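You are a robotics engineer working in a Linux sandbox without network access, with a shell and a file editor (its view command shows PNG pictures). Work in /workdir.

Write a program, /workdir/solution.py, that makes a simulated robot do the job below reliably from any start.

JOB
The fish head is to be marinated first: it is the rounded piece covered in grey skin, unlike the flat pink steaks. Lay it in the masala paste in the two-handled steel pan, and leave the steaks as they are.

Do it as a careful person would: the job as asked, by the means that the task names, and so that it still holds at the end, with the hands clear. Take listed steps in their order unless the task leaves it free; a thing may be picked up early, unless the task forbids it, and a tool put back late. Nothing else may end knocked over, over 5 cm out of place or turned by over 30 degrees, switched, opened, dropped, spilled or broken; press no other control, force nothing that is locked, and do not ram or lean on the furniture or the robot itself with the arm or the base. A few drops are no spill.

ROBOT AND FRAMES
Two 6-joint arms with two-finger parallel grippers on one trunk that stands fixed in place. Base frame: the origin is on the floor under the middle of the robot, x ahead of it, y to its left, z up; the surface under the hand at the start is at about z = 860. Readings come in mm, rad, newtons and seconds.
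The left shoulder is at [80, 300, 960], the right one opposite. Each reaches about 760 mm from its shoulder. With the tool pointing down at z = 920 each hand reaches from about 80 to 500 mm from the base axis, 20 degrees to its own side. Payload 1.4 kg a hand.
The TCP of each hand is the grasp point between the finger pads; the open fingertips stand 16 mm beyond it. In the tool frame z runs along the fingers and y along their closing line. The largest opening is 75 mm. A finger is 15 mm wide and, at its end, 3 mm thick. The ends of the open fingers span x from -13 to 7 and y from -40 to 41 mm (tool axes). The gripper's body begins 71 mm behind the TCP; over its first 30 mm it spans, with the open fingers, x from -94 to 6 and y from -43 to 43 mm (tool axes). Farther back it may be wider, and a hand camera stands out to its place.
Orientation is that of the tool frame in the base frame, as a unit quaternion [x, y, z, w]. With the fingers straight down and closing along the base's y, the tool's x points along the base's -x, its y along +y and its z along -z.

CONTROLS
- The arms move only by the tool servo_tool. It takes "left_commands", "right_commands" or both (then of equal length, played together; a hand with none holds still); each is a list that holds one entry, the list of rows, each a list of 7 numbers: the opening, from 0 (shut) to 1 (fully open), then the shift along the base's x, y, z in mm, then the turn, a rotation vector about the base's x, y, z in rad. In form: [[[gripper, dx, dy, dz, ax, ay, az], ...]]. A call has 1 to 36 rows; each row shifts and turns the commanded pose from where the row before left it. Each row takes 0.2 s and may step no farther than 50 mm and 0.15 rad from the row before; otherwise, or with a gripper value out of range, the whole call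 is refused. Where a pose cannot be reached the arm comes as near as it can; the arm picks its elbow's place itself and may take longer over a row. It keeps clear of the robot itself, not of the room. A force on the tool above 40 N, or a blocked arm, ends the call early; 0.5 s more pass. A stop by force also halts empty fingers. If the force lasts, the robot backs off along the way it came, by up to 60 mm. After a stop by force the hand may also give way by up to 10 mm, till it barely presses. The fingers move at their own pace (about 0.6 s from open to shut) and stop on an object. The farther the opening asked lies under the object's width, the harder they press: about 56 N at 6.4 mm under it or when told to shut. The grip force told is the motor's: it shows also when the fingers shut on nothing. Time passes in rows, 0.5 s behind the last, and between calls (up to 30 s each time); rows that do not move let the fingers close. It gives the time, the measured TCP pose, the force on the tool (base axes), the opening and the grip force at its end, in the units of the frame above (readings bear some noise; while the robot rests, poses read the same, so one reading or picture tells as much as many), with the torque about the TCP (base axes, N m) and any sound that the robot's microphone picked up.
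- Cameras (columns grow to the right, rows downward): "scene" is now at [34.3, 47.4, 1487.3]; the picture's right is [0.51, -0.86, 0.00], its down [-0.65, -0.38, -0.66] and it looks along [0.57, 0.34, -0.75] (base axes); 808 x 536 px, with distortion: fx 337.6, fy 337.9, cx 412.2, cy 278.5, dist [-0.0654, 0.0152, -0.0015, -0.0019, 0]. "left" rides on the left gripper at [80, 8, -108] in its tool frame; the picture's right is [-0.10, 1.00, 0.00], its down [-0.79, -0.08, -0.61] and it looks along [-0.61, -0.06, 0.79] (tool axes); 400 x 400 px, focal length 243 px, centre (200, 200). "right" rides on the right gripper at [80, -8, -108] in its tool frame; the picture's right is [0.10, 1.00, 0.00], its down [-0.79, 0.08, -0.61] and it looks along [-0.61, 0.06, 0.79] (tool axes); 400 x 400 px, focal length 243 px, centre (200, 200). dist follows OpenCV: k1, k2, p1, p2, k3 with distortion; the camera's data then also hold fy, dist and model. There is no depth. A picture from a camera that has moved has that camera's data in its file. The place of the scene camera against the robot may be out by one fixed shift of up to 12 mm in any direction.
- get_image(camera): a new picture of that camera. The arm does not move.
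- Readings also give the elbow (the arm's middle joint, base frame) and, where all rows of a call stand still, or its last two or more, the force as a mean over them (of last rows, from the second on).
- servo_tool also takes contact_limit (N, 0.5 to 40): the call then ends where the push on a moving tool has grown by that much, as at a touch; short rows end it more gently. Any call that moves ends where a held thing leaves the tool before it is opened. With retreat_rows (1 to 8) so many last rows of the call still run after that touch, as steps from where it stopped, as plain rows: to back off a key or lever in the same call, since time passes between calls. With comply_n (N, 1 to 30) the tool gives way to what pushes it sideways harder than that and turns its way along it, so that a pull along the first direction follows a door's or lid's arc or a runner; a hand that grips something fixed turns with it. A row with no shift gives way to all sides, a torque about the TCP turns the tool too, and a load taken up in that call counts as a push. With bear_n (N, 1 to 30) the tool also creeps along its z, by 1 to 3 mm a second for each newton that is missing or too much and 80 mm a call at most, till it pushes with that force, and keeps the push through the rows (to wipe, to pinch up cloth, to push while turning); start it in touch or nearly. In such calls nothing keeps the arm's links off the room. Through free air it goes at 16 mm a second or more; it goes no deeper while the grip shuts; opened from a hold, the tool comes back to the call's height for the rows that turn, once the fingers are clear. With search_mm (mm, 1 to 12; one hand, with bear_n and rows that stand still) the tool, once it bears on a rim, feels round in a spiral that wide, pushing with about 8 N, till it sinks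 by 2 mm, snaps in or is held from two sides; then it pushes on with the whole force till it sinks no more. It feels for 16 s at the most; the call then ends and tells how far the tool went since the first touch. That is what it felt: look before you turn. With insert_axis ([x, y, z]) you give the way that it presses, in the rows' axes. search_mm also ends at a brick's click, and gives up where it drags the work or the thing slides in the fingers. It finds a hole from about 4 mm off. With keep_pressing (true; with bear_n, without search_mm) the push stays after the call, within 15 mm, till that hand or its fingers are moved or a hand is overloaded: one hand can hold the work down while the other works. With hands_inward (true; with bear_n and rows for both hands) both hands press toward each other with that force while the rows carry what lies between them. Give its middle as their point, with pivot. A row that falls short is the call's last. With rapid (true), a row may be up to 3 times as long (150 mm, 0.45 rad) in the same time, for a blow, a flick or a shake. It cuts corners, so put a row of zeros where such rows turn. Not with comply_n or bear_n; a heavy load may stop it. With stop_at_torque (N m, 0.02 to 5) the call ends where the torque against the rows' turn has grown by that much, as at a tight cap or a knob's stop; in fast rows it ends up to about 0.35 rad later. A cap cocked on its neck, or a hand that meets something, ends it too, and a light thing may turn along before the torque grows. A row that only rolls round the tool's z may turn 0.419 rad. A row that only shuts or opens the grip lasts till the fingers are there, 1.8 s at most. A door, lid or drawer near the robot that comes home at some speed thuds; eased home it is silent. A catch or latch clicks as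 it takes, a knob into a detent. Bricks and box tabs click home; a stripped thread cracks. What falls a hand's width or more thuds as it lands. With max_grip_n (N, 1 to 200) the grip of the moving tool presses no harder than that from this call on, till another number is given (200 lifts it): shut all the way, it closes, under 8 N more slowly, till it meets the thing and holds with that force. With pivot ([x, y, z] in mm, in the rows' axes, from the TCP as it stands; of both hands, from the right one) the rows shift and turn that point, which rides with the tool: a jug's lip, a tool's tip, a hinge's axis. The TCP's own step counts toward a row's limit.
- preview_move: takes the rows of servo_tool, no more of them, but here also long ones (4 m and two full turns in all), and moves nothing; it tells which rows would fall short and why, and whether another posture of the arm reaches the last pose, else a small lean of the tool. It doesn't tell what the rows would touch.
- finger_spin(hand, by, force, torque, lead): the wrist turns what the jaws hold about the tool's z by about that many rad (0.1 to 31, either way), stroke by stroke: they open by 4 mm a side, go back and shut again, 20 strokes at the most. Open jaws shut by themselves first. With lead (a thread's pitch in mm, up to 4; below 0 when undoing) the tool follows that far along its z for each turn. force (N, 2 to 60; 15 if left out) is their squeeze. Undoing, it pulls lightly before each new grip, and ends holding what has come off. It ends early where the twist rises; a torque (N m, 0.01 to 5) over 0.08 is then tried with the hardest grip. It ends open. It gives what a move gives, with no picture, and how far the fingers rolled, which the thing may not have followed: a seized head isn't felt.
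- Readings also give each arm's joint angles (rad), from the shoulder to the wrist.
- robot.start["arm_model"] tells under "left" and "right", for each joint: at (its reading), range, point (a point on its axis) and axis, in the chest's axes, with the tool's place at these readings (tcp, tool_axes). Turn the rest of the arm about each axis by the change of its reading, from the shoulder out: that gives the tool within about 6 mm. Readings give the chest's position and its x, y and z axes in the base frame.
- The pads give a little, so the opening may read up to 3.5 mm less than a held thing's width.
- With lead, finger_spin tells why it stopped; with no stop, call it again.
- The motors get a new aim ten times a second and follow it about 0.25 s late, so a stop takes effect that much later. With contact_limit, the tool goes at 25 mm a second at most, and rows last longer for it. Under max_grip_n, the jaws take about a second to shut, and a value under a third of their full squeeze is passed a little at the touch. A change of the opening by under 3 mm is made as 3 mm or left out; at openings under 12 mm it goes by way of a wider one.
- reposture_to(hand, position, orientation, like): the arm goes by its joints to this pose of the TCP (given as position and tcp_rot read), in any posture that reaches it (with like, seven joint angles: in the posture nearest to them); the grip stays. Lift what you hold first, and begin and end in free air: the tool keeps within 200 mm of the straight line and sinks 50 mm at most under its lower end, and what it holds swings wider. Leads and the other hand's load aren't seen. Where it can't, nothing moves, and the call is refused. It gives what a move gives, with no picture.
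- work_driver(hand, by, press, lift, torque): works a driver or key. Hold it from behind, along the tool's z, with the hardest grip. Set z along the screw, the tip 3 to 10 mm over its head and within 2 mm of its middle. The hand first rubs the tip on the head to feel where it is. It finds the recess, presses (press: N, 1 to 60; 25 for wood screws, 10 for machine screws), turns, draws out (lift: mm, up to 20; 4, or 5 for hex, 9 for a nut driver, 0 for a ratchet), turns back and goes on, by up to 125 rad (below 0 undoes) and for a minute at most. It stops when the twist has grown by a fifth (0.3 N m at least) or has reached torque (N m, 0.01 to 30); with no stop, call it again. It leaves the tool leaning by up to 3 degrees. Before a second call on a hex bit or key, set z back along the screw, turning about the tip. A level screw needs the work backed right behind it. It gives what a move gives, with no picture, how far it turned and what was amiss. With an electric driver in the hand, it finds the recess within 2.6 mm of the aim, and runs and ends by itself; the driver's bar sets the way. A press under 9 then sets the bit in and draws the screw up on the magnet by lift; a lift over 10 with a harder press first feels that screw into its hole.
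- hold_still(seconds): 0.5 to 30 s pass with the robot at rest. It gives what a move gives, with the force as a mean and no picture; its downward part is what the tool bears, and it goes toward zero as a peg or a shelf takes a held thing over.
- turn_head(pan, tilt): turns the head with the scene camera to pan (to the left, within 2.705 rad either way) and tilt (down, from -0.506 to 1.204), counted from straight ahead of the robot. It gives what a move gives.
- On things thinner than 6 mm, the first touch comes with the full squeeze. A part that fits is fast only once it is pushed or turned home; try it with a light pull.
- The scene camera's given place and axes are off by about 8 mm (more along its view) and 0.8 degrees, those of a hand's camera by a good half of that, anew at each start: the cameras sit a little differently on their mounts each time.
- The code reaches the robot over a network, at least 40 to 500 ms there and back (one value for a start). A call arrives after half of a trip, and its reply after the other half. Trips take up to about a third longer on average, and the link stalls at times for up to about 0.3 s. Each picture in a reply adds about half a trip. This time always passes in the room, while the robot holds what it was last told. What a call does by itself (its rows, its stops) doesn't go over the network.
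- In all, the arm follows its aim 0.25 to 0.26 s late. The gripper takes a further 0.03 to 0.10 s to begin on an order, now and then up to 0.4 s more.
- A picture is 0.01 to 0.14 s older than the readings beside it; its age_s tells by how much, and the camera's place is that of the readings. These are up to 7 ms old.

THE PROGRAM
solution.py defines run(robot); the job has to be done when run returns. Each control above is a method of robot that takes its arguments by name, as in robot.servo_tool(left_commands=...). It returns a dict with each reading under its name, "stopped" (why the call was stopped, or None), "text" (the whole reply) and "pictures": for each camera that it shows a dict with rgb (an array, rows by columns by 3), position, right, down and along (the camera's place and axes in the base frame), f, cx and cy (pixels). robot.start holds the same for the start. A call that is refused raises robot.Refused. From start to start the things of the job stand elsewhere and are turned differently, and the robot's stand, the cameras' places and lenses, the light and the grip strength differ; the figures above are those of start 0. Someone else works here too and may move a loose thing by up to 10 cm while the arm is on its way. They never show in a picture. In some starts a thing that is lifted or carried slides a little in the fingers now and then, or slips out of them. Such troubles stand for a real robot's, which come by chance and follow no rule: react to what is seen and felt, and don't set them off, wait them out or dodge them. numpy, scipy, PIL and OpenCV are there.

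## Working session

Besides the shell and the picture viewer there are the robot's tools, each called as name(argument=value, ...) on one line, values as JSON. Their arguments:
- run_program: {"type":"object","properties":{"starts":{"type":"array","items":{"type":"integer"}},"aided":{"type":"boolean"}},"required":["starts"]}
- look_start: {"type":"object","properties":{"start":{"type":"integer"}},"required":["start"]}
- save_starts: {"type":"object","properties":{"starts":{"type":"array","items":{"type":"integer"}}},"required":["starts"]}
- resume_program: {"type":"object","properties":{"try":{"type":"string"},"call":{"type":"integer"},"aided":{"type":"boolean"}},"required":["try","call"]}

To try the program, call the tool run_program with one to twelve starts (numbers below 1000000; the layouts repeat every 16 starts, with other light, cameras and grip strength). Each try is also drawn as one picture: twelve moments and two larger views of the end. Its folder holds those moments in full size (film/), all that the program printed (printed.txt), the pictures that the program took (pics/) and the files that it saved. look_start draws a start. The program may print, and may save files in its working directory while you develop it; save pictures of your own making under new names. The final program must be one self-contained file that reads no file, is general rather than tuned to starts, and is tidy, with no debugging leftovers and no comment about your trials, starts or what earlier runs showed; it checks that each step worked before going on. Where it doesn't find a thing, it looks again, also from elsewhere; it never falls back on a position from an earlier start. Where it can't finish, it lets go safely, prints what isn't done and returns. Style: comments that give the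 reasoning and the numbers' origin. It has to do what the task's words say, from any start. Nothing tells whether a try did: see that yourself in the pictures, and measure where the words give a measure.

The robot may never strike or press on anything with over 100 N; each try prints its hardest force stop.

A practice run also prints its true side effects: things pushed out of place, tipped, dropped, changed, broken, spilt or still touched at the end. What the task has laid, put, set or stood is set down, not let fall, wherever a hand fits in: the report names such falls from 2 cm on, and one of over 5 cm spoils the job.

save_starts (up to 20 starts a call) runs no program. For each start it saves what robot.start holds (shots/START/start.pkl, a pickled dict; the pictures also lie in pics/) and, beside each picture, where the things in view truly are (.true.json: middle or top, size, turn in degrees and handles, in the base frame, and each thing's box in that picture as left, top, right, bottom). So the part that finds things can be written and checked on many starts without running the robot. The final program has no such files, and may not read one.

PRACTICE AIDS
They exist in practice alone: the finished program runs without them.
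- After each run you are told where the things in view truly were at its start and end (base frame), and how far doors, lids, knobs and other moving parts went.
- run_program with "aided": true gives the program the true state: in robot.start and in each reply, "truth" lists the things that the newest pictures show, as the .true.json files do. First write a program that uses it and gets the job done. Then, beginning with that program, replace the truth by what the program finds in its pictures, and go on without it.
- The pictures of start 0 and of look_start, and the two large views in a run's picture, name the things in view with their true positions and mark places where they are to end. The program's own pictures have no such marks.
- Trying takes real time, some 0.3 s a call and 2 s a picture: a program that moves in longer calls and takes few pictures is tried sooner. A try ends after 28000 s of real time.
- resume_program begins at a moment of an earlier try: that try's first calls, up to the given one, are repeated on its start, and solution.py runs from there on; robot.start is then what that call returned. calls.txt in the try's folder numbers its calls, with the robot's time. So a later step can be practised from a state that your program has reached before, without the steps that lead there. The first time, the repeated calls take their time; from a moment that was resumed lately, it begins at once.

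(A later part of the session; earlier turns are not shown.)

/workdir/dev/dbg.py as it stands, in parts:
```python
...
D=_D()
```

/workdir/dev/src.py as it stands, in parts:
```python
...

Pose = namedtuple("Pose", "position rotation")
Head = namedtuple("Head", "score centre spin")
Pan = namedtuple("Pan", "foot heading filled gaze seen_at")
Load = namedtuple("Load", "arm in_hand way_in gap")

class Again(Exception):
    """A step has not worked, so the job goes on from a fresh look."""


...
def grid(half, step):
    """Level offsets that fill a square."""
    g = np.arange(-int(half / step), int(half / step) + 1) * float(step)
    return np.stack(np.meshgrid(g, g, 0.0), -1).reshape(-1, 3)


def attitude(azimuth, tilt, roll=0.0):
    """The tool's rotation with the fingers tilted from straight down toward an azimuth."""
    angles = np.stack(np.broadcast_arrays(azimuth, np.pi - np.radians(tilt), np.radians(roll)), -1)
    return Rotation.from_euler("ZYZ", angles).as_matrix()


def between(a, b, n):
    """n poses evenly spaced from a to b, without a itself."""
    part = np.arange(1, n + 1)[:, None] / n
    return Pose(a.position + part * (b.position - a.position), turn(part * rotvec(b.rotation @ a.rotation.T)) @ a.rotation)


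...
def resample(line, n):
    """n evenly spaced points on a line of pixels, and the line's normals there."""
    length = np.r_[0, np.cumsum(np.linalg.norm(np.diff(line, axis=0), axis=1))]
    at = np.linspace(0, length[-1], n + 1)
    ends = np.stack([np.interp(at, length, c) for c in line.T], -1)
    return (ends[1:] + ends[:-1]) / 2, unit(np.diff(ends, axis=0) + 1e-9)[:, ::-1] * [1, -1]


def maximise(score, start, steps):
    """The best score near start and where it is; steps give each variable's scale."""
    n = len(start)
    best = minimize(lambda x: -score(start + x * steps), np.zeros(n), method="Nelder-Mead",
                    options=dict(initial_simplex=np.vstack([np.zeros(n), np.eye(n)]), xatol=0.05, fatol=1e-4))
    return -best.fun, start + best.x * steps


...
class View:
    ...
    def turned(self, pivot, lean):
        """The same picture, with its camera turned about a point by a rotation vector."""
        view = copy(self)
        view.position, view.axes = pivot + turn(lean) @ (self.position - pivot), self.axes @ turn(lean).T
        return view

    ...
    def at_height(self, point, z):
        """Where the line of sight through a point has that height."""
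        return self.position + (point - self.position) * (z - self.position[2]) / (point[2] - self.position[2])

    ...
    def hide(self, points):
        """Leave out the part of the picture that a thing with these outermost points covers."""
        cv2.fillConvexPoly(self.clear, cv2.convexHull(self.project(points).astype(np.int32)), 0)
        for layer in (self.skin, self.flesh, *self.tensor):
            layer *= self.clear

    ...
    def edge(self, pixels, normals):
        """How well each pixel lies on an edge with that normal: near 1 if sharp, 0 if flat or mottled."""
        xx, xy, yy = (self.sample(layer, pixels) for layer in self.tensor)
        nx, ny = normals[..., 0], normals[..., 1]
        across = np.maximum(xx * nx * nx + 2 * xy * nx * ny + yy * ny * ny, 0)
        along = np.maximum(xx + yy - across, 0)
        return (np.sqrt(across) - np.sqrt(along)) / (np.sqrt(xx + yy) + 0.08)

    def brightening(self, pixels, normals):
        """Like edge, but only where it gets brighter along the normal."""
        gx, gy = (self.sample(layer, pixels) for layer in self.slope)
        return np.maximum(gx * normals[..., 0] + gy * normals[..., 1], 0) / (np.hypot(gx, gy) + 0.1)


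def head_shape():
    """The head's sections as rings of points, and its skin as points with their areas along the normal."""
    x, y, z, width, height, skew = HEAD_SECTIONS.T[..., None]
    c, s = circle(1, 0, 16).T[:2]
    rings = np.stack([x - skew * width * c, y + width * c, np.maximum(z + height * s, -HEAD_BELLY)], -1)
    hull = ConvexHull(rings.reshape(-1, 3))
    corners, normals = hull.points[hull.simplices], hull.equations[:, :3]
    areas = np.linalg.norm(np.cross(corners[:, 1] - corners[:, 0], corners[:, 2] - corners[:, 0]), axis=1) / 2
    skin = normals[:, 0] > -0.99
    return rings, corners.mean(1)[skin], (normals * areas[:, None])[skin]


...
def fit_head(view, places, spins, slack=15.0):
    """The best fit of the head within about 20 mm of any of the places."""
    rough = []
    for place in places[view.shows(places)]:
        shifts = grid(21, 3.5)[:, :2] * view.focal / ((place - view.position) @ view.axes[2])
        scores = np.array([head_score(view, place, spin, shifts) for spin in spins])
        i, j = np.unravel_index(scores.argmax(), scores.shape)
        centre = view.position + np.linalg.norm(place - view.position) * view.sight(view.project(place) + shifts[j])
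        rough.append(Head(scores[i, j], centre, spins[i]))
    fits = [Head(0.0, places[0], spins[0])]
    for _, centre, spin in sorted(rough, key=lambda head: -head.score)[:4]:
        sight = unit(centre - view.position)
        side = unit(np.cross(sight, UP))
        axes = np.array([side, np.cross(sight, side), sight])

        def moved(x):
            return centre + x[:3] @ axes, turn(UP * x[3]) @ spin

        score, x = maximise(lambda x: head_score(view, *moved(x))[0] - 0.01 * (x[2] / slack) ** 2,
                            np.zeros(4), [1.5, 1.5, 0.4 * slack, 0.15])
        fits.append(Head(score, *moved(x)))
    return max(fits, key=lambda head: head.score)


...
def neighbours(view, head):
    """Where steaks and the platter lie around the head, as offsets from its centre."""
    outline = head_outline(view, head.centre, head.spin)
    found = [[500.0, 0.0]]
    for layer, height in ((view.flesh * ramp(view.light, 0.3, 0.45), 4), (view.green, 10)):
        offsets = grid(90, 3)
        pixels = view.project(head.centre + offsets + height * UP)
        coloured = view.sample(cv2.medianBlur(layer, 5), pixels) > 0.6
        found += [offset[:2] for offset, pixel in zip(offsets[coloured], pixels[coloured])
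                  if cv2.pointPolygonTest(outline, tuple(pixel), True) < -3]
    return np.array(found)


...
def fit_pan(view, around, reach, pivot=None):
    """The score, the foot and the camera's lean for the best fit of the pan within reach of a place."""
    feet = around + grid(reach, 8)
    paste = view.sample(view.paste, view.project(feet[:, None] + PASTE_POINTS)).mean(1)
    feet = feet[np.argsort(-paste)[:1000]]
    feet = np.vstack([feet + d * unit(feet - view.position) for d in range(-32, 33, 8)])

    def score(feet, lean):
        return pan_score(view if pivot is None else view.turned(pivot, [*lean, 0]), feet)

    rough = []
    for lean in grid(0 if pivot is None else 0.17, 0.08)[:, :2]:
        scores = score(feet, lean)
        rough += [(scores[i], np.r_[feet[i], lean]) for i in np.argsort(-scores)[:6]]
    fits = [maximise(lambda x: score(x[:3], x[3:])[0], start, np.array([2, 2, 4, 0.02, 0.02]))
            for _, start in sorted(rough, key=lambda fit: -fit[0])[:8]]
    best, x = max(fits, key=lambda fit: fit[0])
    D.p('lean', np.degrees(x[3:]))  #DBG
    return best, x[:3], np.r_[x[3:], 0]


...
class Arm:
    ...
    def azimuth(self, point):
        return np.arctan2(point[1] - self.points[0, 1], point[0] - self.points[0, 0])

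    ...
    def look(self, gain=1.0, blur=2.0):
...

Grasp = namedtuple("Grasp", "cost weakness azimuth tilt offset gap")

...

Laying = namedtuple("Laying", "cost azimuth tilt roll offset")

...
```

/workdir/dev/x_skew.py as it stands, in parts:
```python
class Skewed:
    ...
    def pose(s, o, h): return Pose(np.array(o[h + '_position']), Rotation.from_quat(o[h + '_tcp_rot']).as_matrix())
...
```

```bash
cd /workdir/dev; cp src.py src_v5.py; cat > p1.py <<'E'
"""Lay the fish head in the masala paste in the two-handled steel pan.

The scene camera finds the pan and the head by fitting their shapes to its picture. That camera and the arms'
readings are each out by a centimetre or more, so the hand that does the job measures both again with its own camera,
which shares the hand's errors. It takes the head with a light grip, sets it down in the paste and draws back.
A step that fails raises Again, and the job goes on from a fresh look with the hands out of the way.

Lengths are in mm and angles in rad, except that the hand's tilt and roll are in degrees.
"""
from collections import namedtuple
from copy import copy
from itertools import product

import cv2
import numpy as np
from scipy.optimize import minimize
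from scipy.spatial import ConvexHull, cKDTree
from scipy.spatial.transform import Rotation
from dbg import D  #DBG

UP = np.array([0.0, 0.0, 1.0])

# From the robot's description: the worktop's height, the fingers' widest opening, the hand camera in the tool frame.
COUNTER_Z = 860.0
FULL_GAP = 75.0
CAMERA = np.array([80.0, 0.0, -108.0])
# A finger's edge as the hand camera sees it, with y counted from the pad. The tip is as described (16 mm beyond the
# TCP); the other corners are measured in that camera's picture.
FINGER_OUTLINE = np.array([[-43, 0, -30], [-12, 0, 16], [7, 0, 16], [3, 6, -10], [-2, 24, -40.0]])

# The head's shape, measured in pictures: elliptic sections from the cut face to the snout, about its centre.
# Each has x, y and z of its middle, half its width, half its height, and its slant (x per y).
HEAD_SECTIONS = np.array([[-22, 0.5, 0, 18.5, 17, 0.0],
                          [-1, 2, 1, 26, 17, 0.3],
                          [14, 3.5, 0, 21, 13.5, 0.3],
                          [34, 4, -4.5, 7, 5.5, 0.0],
                          [43, 5.5, -10.5, 1.5, 1.5, 0.0]])
HEAD_BELLY = 14.0                       # its flat underside lies this far under its centre
HEAD_Z = COUNTER_Z + 3 + HEAD_BELLY     # its centre's height on a 3 mm board

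# The pan's shape, measured in pictures; heights count from its foot, the middle of where it stands.
RIM_RADIUS, RIM_HEIGHT = 103.5, 72.0
PASTE_RADIUS, PASTE_HEIGHT, FLOOR_HEIGHT = 50.0, 9.0, 4.0

GRIP_N = 6                  # soft food keeps a dent from about 7 N on
DRAW = 28.0                 # a little more than the 21 mm by which the weakest grip falls short of a full one
CARRY_Z = COUNTER_Z + 160   # handles 93 high + head 30 under the TCP + 20 of sag under load, and a margin
# Towards a straight elbow (0), small steps of the tool need large ones of the joints, and the soft arm swings.
ELBOW_LEAST, ELBOW_EASY = 0.58, 0.78

# head_score is 1.5 for an ideal match. Blur and mottled skin leave the real head 0.8 to 1, while something that has
# only part of its outline or colours, such as a steak's grey flank, gets up to about 0.6. Less is asked where the
# head is only followed from a known place, and least between the fingers, where the hand shades it.
HEAD_SURE, HEAD_LIKELY, HEAD_NEAR, HEAD_SHADED = 0.78, 0.66, 0.55, 0.35
# pan_score is about 1 for the whole rim, half of that with the arm over it, and a quarter where the rim isn't.
PAN_SEEN, PAN_THERE = 0.6, 0.42
SKIN_IN_PASTE = 250         # square mm: the paste has no grey, and the head shows 800 or more of it

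GAZES = (0.0, 0.45, -0.45)  # straight ahead, then toward each arm's side
ATTEMPTS = 8                # enough to draw the head nearer twice and still get over several mishaps

Pose = namedtuple("Pose", "position rotation")
Head = namedtuple("Head", "score centre spin")
Pan = namedtuple("Pan", "foot heading filled gaze seen_at")
Grasp = namedtuple("Grasp", "cost weakness azimuth tilt offset gap")
Laying = namedtuple("Laying", "cost azimuth tilt roll offset")
Load = namedtuple("Load", "arm in_hand way_in gap")


class Again(Exception):
    """A step has not worked, so the job goes on from a fresh look."""


# ---------------------------------------------------------------- geometry

def turn(vector):
    return Rotation.from_rotvec(vector).as_matrix()


def rotvec(matrix):
    return Rotation.from_matrix(matrix).as_rotvec()


def unit(v):
    return v / np.linalg.norm(v, axis=-1, keepdims=True)


def level(azimuth):
    return np.stack([np.cos(azimuth), np.sin(azimuth), np.zeros_like(azimuth)], -1)


def carried(point):
    """The place over a point at the carrying height."""
    return point * [1, 1, 0] + CARRY_Z * UP


def ramp(x, zero, one):
    """A soft threshold: 0 at zero, 1 at one."""
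    return np.clip((x - zero) / (one - zero), 0, 1)


def circle(radius, height, n):
    return radius * level(np.linspace(0, 2 * np.pi, n, endpoint=False)) + height * UP


def grid(half, step):
    """Level offsets that fill a square."""
    g = np.arange(-int(half / step), int(half / step) + 1) * float(step)
    return np.stack(np.meshgrid(g, g, 0.0), -1).reshape(-1, 3)


def combinations(*choices):
    """Every combination of the choices, as one array for each."""
    return np.array(list(product(*choices))).T


def attitude(azimuth, tilt, roll=0.0):
    """The tool's rotation with the fingers tilted from straight down toward an azimuth."""
    angles = np.stack(np.broadcast_arrays(azimuth, np.pi - np.radians(tilt), np.radians(roll)), -1)
    return Rotation.from_euler("ZYZ", angles).as_matrix()


def between(a, b, n):
    """n poses evenly spaced from a to b, without a itself."""
    part = np.arange(1, n + 1)[:, None] / n
    return Pose(a.position + part * (b.position - a.position),
                turn(part * rotvec(b.rotation @ a.rotation.T)) @ a.rotation)


def placed(pose, points):
    """Points of a thing's own frame in the base frame, for one pose or many."""
    return pose.position[..., None, :] + points @ np.swapaxes(pose.rotation, -1, -2)


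def resample(line, n):
    """n evenly spaced points on a line of pixels, and the line's normals there."""
    length = np.r_[0, np.cumsum(np.linalg.norm(np.diff(line, axis=0), axis=1))]
    at = np.linspace(0, length[-1], n + 1)
    ends = np.stack([np.interp(at, length, c) for c in line.T], -1)
    return (ends[1:] + ends[:-1]) / 2, unit(np.diff(ends, axis=0) + 1e-9)[:, ::-1] * [1, -1]


def maximise(score, start, steps):
    """The best score near start and where it is; steps give each variable's scale."""
    n = len(start)
    best = minimize(lambda x: -score(start + x * steps), np.zeros(n), method="Nelder-Mead",
                    options=dict(initial_simplex=np.vstack([np.zeros(n), np.eye(n)]), xatol=0.05, fatol=1e-4))
    return -best.fun, start + best.x * steps


# ---------------------------------------------------------------- pictures

def white_of(picture):
    """The colour of white: the mean of the brightest pixels that are not burnt out (wall tiles and steel)."""
    rgb = picture["rgb"].astype(np.float32)
    usable = rgb[rgb.max(2) < 250]
    return usable[usable.mean(1) >= np.percentile(usable.mean(1), 85)].mean(0)


class View:
    """One picture with its camera, and maps of the colours and edges that matter."""

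    def __init__(self, picture, white=None, blur=1.0):
        self.position = np.array(picture["position"], float)
        self.axes = np.array([picture["right"], picture["down"], picture["along"]], float)
        self.focal = np.array([picture["f"], picture.get("fy", picture["f"])])
        self.middle = np.array([picture["cx"], picture["cy"]])
        self.dist = np.array(picture.get("dist", np.zeros(5)), float)
        rgb = picture["rgb"].astype(np.float32)
        self.size = np.array(rgb.shape[1::-1])

        # Dividing by white takes out exposure and colour cast; log ratios to green take out shading. The limits lie
        # between the things' own colours: flesh is pink, skin is a light neutral or bluish grey (the board and the
        # mat are darker), the paste is a strong red-orange, and the platter is green.
        image = cv2.GaussianBlur(rgb / (white_of(picture) if white is None else white), (0, 0), 0.8 * blur)
        log = np.log(image + 0.02)
        red, blue, light = log[..., 0] - log[..., 1], log[..., 2] - log[..., 1], image.mean(2)
        self.light, self.clear = light, np.ones_like(light)
        self.flesh = ramp(red, 0.08, 0.2) * ramp(blue, -0.25, -0.1) * ramp(light, 0.15, 0.3)
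        self.skin = ramp(red, 0.12, 0.03) * ramp(red, -0.3, -0.2) * ramp(blue, -0.05, 0.03) * ramp(light, 0.25, 0.5)
        self.paste = ramp(red, 0.35, 0.55) * ramp(blue, -0.15, -0.35)
        self.green = ramp(red, -0.1, -0.2) * ramp(blue, -0.1, -0.25)

        # Slopes of brightness and colour, relative to the light around, so that edges in the shade count as much.
        layers = np.dstack([light, 1.5 * (image[..., 0] - image[..., 1]), 1.5 * (image[..., 2] - image[..., 1])])
        around = cv2.GaussianBlur(light, (0, 0), 8 * blur) + 0.06
        gy, gx = np.gradient(blur * layers, axis=(0, 1)) / around[..., None]
        self.slope = gx[..., 0].copy(), gy[..., 0].copy()
        self.tensor = (gx * gx).sum(2), (gx * gy).sum(2), (gy * gy).sum(2)

    def project(self, points):
        """The pixels of points, by OpenCV's lens model; points beside or behind the camera stay finite."""
        local = (points - self.position) @ self.axes.T
        x, y = np.moveaxis(np.clip(local[..., :2] / np.maximum(local[..., 2:], 1), -3, 3), -1, 0)
        k1, k2, p1, p2, k3 = self.dist
        r = x * x + y * y
        g = 1 + r * (k1 + r * (k2 + r * k3))
        bent = [x * g + 2 * p1 * x * y + p2 * (r + 2 * x * x), y * g + p1 * (r + 2 * y * y) + 2 * p2 * x * y]
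        return np.stack(bent, -1) * self.focal + self.middle

    def turned(self, pivot, lean):
        """The same picture, with its camera turned about a point by a rotation vector."""
        view = copy(self)
        view.position, view.axes = pivot + turn(lean) @ (self.position - pivot), self.axes @ turn(lean).T
        return view

    def sight(self, pixel):
        """The direction in which a pixel looks."""
        xy = cv2.undistortPoints(((pixel - self.middle) / self.focal).reshape(1, 1, 2), np.eye(3), self.dist)
        return unit(xy.ravel() @ self.axes[:2] + self.axes[2])

    def at_height(self, point, z):
        """Where the line of sight through a point has that height."""
        return self.position + (point - self.position) * (z - self.position[2]) / (point[2] - self.position[2])

    def shows(self, points):
        pixels = self.project(points)
        return np.all((pixels >= 0) & (pixels < self.size), -1)

    def hide(self, points):
        """Leave out the part of the picture that a thing with these outermost points covers."""
        cv2.fillConvexPoly(self.clear, cv2.convexHull(self.project(points).astype(np.int32)), 0)
        for layer in (self.skin, self.flesh, *self.tensor):
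            layer *= self.clear

    @staticmethod
    def sample(layer, pixels):
        rows = pixels.astype(np.float32).reshape(-1, *pixels.shape[-2:])
        return cv2.remap(layer, rows, None, cv2.INTER_LINEAR).reshape(pixels.shape[:-1])

    def edge(self, pixels, normals):
        """How well each pixel lies on an edge with that normal: near 1 if sharp, 0 if flat or mottled."""
        xx, xy, yy = (self.sample(layer, pixels) for layer in self.tensor)
        nx, ny = normals[..., 0], normals[..., 1]
        across = np.maximum(xx * nx * nx + 2 * xy * nx * ny + yy * ny * ny, 0)
        along = np.maximum(xx + yy - across, 0)
        return (np.sqrt(across) - np.sqrt(along)) / (np.sqrt(xx + yy) + 0.08)   # 0.08 keeps grain from counting

    def brightening(self, pixels, normals):
        """Like edge, but only where it gets brighter along the normal."""
        gx, gy = (self.sample(layer, pixels) for layer in self.slope)
        return np.maximum(gx * normals[..., 0] + gy * normals[..., 1], 0) / (np.hypot(gx, gy) + 0.1)


def camera_error(view, pose, gap):
    """The shift of the hand camera, in the tool frame, by which the dark fingers appear where they are.

    None if their outline does not stand out from what lies behind them.
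    """
    def score(shift):
        total = 0
        for side in (1, -1):
            outline = (FINGER_OUTLINE + [0, gap / 2, 0]) * [1, side, 1] - shift
            pixels, normals = resample(view.project(placed(pose, outline)), 60)
            total += view.brightening(pixels, side * normals).mean() / 2
        return total

    # Twice the stated error of about 5 mm, and more along the view.
    steps = combinations(range(-10, 11, 2), range(-10, 11, 2), range(-18, 19, 6)).T
    best, shift = maximise(score, max(steps @ view.axes @ pose.rotation, key=score), np.ones(3))
    D.p('calib', best, shift)  #DBG
    return shift if best > 0.35 else None


# ---------------------------------------------------------------- seeing the head

def head_shape():
    """The head's sections as rings of points, and its skin as points with their areas along the normal."""
    x, y, z, width, height, slant = HEAD_SECTIONS.T[..., None]
    c, s = circle(1, 0, 16).T[:2]
    rings = np.stack([x - slant * width * c, y + width * c, np.maximum(z + height * s, -HEAD_BELLY)], -1)
    hull = ConvexHull(rings.reshape(-1, 3))
    corners, normals = hull.points[hull.simplices], hull.equations[:, :3]
    areas = np.linalg.norm(np.cross(corners[:, 1] - corners[:, 0], corners[:, 2] - corners[:, 0]), axis=1) / 2
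    skin = normals[:, 0] > -0.99    # all but the cut face
    return rings, corners.mean(1)[skin], (normals * areas[:, None])[skin]


HEAD_RINGS, SKIN_POINTS, SKIN_AREAS = head_shape()
HEAD_BULK = HEAD_RINGS[:-1].reshape(-1, 3)      # without the thin tip of the snout
CUT_POINTS = np.vstack([HEAD_RINGS[0, ::2] * [1, 0.35, 0.35], HEAD_RINGS[0, 1::2] * [1, 0.7, 0.7]])
CUT_AREA = np.pi * HEAD_SECTIONS[0, 3] * HEAD_SECTIONS[0, 4]
ALL_HEADINGS = turn(UP * np.radians(np.arange(0, 360, 30))[:, None])
# After a fall the head may also lie on its sloping upper cheek or stand on its cut face.
OTHER_RESTS = Rotation.from_euler("YX", [[18, 188], [-90, 0]], degrees=True).as_matrix()


def head_outline(view, centre, spin):
    pixels = view.project(centre + HEAD_RINGS.reshape(-1, 3) @ spin.T)
    return cv2.convexHull(pixels.astype(np.float32))[:, 0]


def head_score(view, centre, spin, shifts=np.zeros((1, 2))):
    """How well the head in this pose explains the picture, for each shift in pixels.

    Edges give up to 1 and colours up to 0.5. The steaks have the same two colours, but pink on top and grey around.
    """
    toward = unit(view.position - centre) @ spin
    middle, ring, skin, cut = (view.project(centre + p @ spin.T)
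                               for p in (np.zeros(3), HEAD_RINGS[0], SKIN_POINTS, CUT_POINTS))
    shifts = shifts[:, None]

    # The outline is an edge, and so is the rim of the cut face as far as that is turned to the camera.
    hull = head_outline(view, centre, spin)
    outline, normals = resample(np.vstack([hull, hull[:1]]), 48)
    cut_rim, cut_normals = resample(np.vstack([ring, ring[:1]]), 24)
    share = 0.35 * ramp(-toward[0], 0.1, 0.5)
    edges = ((1 - share) * view.edge(outline + shifts, normals).mean(1)
             + share * view.edge(cut_rim + shifts, cut_normals).mean(1))

    # The skin is grey and the cut face pink. Grey that goes on outside the outline speaks for steel instead.
    areas = SKIN_AREAS @ toward
    skin, areas = skin[areas > 0] + shifts, areas[areas > 0]
    grey = (view.sample(view.skin, skin) - view.sample(view.flesh, skin)) @ areas
    grey -= view.sample(view.skin, middle + 1.2 * (outline - middle) + shifts).mean(1) * areas.sum()
    cut_area = max(-toward[0], 0) * CUT_AREA
    pink = view.sample(view.flesh, cut + shifts).mean(1) * cut_area
    return edges + 0.5 * (grey + pink) / (areas.sum() + cut_area)


def fit_head(view, places, spins, slack=15.0):
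    """The best fit of the head within about 20 mm of any of the places.

    Its size in the picture tells its distance only roughly, so that is held to the given one within about slack.
    """
    rough = []
    for place in places[view.shows(places)]:
        shifts = grid(21, 3.5)[:, :2] * view.focal / ((place - view.position) @ view.axes[2])
        scores = np.array([head_score(view, place, spin, shifts) for spin in spins])
        i, j = np.unravel_index(scores.argmax(), scores.shape)
        centre = view.position + np.linalg.norm(place - view.position) * view.sight(view.project(place) + shifts[j])
        rough.append(Head(scores[i, j], centre, spins[i]))
    fits = [Head(0.0, places[0], spins[0])]
    for _, centre, spin in sorted(rough, key=lambda head: -head.score)[:4]:
        sight = unit(centre - view.position)
        side = unit(np.cross(sight, UP))
        axes = np.array([side, np.cross(sight, side), sight])

        def moved(x):
            return centre + x[:3] @ axes, turn(UP * x[3]) @ spin

        score, x = maximise(lambda x: head_score(view, *moved(x))[0] - 0.01 * (x[2] / slack) ** 2,
                            np.zeros(4), [1.5, 1.5, 0.4 * slack, 0.15])
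        fits.append(Head(score, *moved(x)))
    return max(fits, key=lambda head: head.score)


def search_head(view, places):
    """The best fit of the head, however it is turned, among places that are 40 mm apart."""
    # Only the places with the most grey within the head's size, and the least around that, are worth fitting.
    inside, around = (view.sample(view.skin, view.project(places[:, None] + points)).mean(1)
                      for points in (grid(24, 6), circle(65, 0, 24)))
    places = places[np.argsort(0.7 * around - inside)[:40]]
    flat = fit_head(view, places, ALL_HEADINGS)
    if flat.score > HEAD_SURE:
        return flat
    # More shapes give more chance matches, so they have to be clearly better.
    tumbled = fit_head(view, places, np.vstack([ALL_HEADINGS @ rest for rest in OTHER_RESTS]))
    return tumbled if tumbled.score > flat.score + 0.05 else flat


def neighbours(view, head):
    """Where steaks and the platter lie around the head, as offsets from its centre."""
    outline = head_outline(view, head.centre, head.spin)
    found = [[500.0, 0.0]]      # a far point, so that there is always a nearest one
    # The steaks' tops are 4 mm higher than the head's centre, and the platter's rim 10 mm.
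    for layer, height in ((view.flesh * ramp(view.light, 0.3, 0.45), 4), (view.green, 10)):
        offsets = grid(90, 3)
        pixels = view.project(head.centre + offsets + height * UP)
        coloured = view.sample(cv2.medianBlur(layer, 5), pixels) > 0.6
        found += [offset[:2] for offset, pixel in zip(offsets[coloured], pixels[coloured])
                  if cv2.pointPolygonTest(outline, tuple(pixel), True) < -3]
    return np.array(found)


# ---------------------------------------------------------------- seeing the pan

RIM_POINTS = circle(RIM_RADIUS, RIM_HEIGHT, 90)
PAN_HULL = np.vstack([circle(RIM_RADIUS + 3, RIM_HEIGHT, 36), circle(PASTE_RADIUS, 0, 36)])
PASTE_POINTS = np.vstack([circle(r * PASTE_RADIUS, PASTE_HEIGHT, 12) for r in (0.5, 0.75, 0.95)])


def handle_points(outward=0.0):
    """Both handles of a pan at the origin with them along x: rising half loops, as measured in pictures."""
    a = np.linspace(-1.3, 1.3, 11)
    loop = np.stack([108 + (30 + outward) * np.cos(a), (29 + outward) * np.sin(a),
                     RIM_HEIGHT + 3 + 15 * np.cos(a)], -1)
    return np.vstack([loop, loop * [-1, -1, 1]])


def pan_score(view, feet):
    """How well a pan at each of these places explains the picture: a bright rim, with paste deep inside it."""
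    feet = np.reshape(feet, (-1, 1, 3))
    rim = view.project(feet + RIM_POINTS)
    inward = unit(np.roll(rim, -1, 1) - np.roll(rim, 1, 1) + 1e-9)[..., ::-1] * [1, -1]
    paste = view.sample(view.paste, view.project(feet + PASTE_POINTS))
    return view.brightening(rim, inward).mean(1) + 0.2 * paste.mean(1)


def fit_pan(view, around, reach, pivot=None):
    """The score, the foot and the camera's lean for the best fit of the pan within reach of a place.

    The rim is a level circle, so from close by it also tells how far the camera leans about a pivot.
    """
    feet = around + grid(reach, 8)
    paste = view.sample(view.paste, view.project(feet[:, None] + PASTE_POINTS)).mean(1)
    feet = feet[np.argsort(-paste)[:1000]]
    # The camera's height is in doubt too, by up to 3 cm on a drooping arm.
    feet = np.vstack([feet + d * unit(feet - view.position) for d in range(-32, 33, 8)])

    def score(feet, lean):
        return pan_score(view if pivot is None else view.turned(pivot, [*lean, 0]), feet)

    rough = []
    for lean in grid(0 if pivot is None else 0.17, 0.08)[:, :2]:    # to 9 degrees; the wrist is mostly out by 2 to 6
        scores = score(feet, lean)
        rough += [(scores[i], np.r_[feet[i], lean]) for i in np.argsort(-scores)[:6]]
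    fits = [maximise(lambda x: score(x[:3], x[3:])[0], start, np.array([2, 2, 4, 0.02, 0.02]))
            for _, start in sorted(rough, key=lambda fit: -fit[0])[:8]]
    best, x = max(fits, key=lambda fit: fit[0])
    D.p('lean', np.degrees(x[3:]))  #DBG
    return best, x[:3], np.r_[x[3:], 0]


def handle_heading(view, foot):
    """How the pan is turned: the handles are thin loops, brighter than what lies 9 mm to either side of them."""
    headings = np.radians(np.arange(0, 180, 3))
    poses = Pose(foot, turn(UP * headings[:, None]))
    inner, on, outer = (view.sample(view.light, view.project(placed(poses, handle_points(d)))) for d in (-9, 0, 9))
    return headings[np.clip(on - np.maximum(inner, outer), 0, 0.3).mean(1).argmax()]


def skin_in_paste(view, foot):
    """The area of the paste that grey skin covers. Pink is not counted, as glints on the paste have that colour."""
    step = 2
    offsets = grid(PASTE_RADIUS, step)
    offsets = offsets[np.linalg.norm(offsets, axis=1) < PASTE_RADIUS - 5]
    return step ** 2 * view.sample(view.skin, view.project(foot + PASTE_HEIGHT * UP + offsets)).sum()


def behind(pan):
    """Where the pan's wall would hide the head from the robot: just beyond the rim."""
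    return pan.foot + 150 * unit(pan.foot * [1, 1, 0]) + (HEAD_Z - COUNTER_Z) * UP


E
```

```text
(no output)
```

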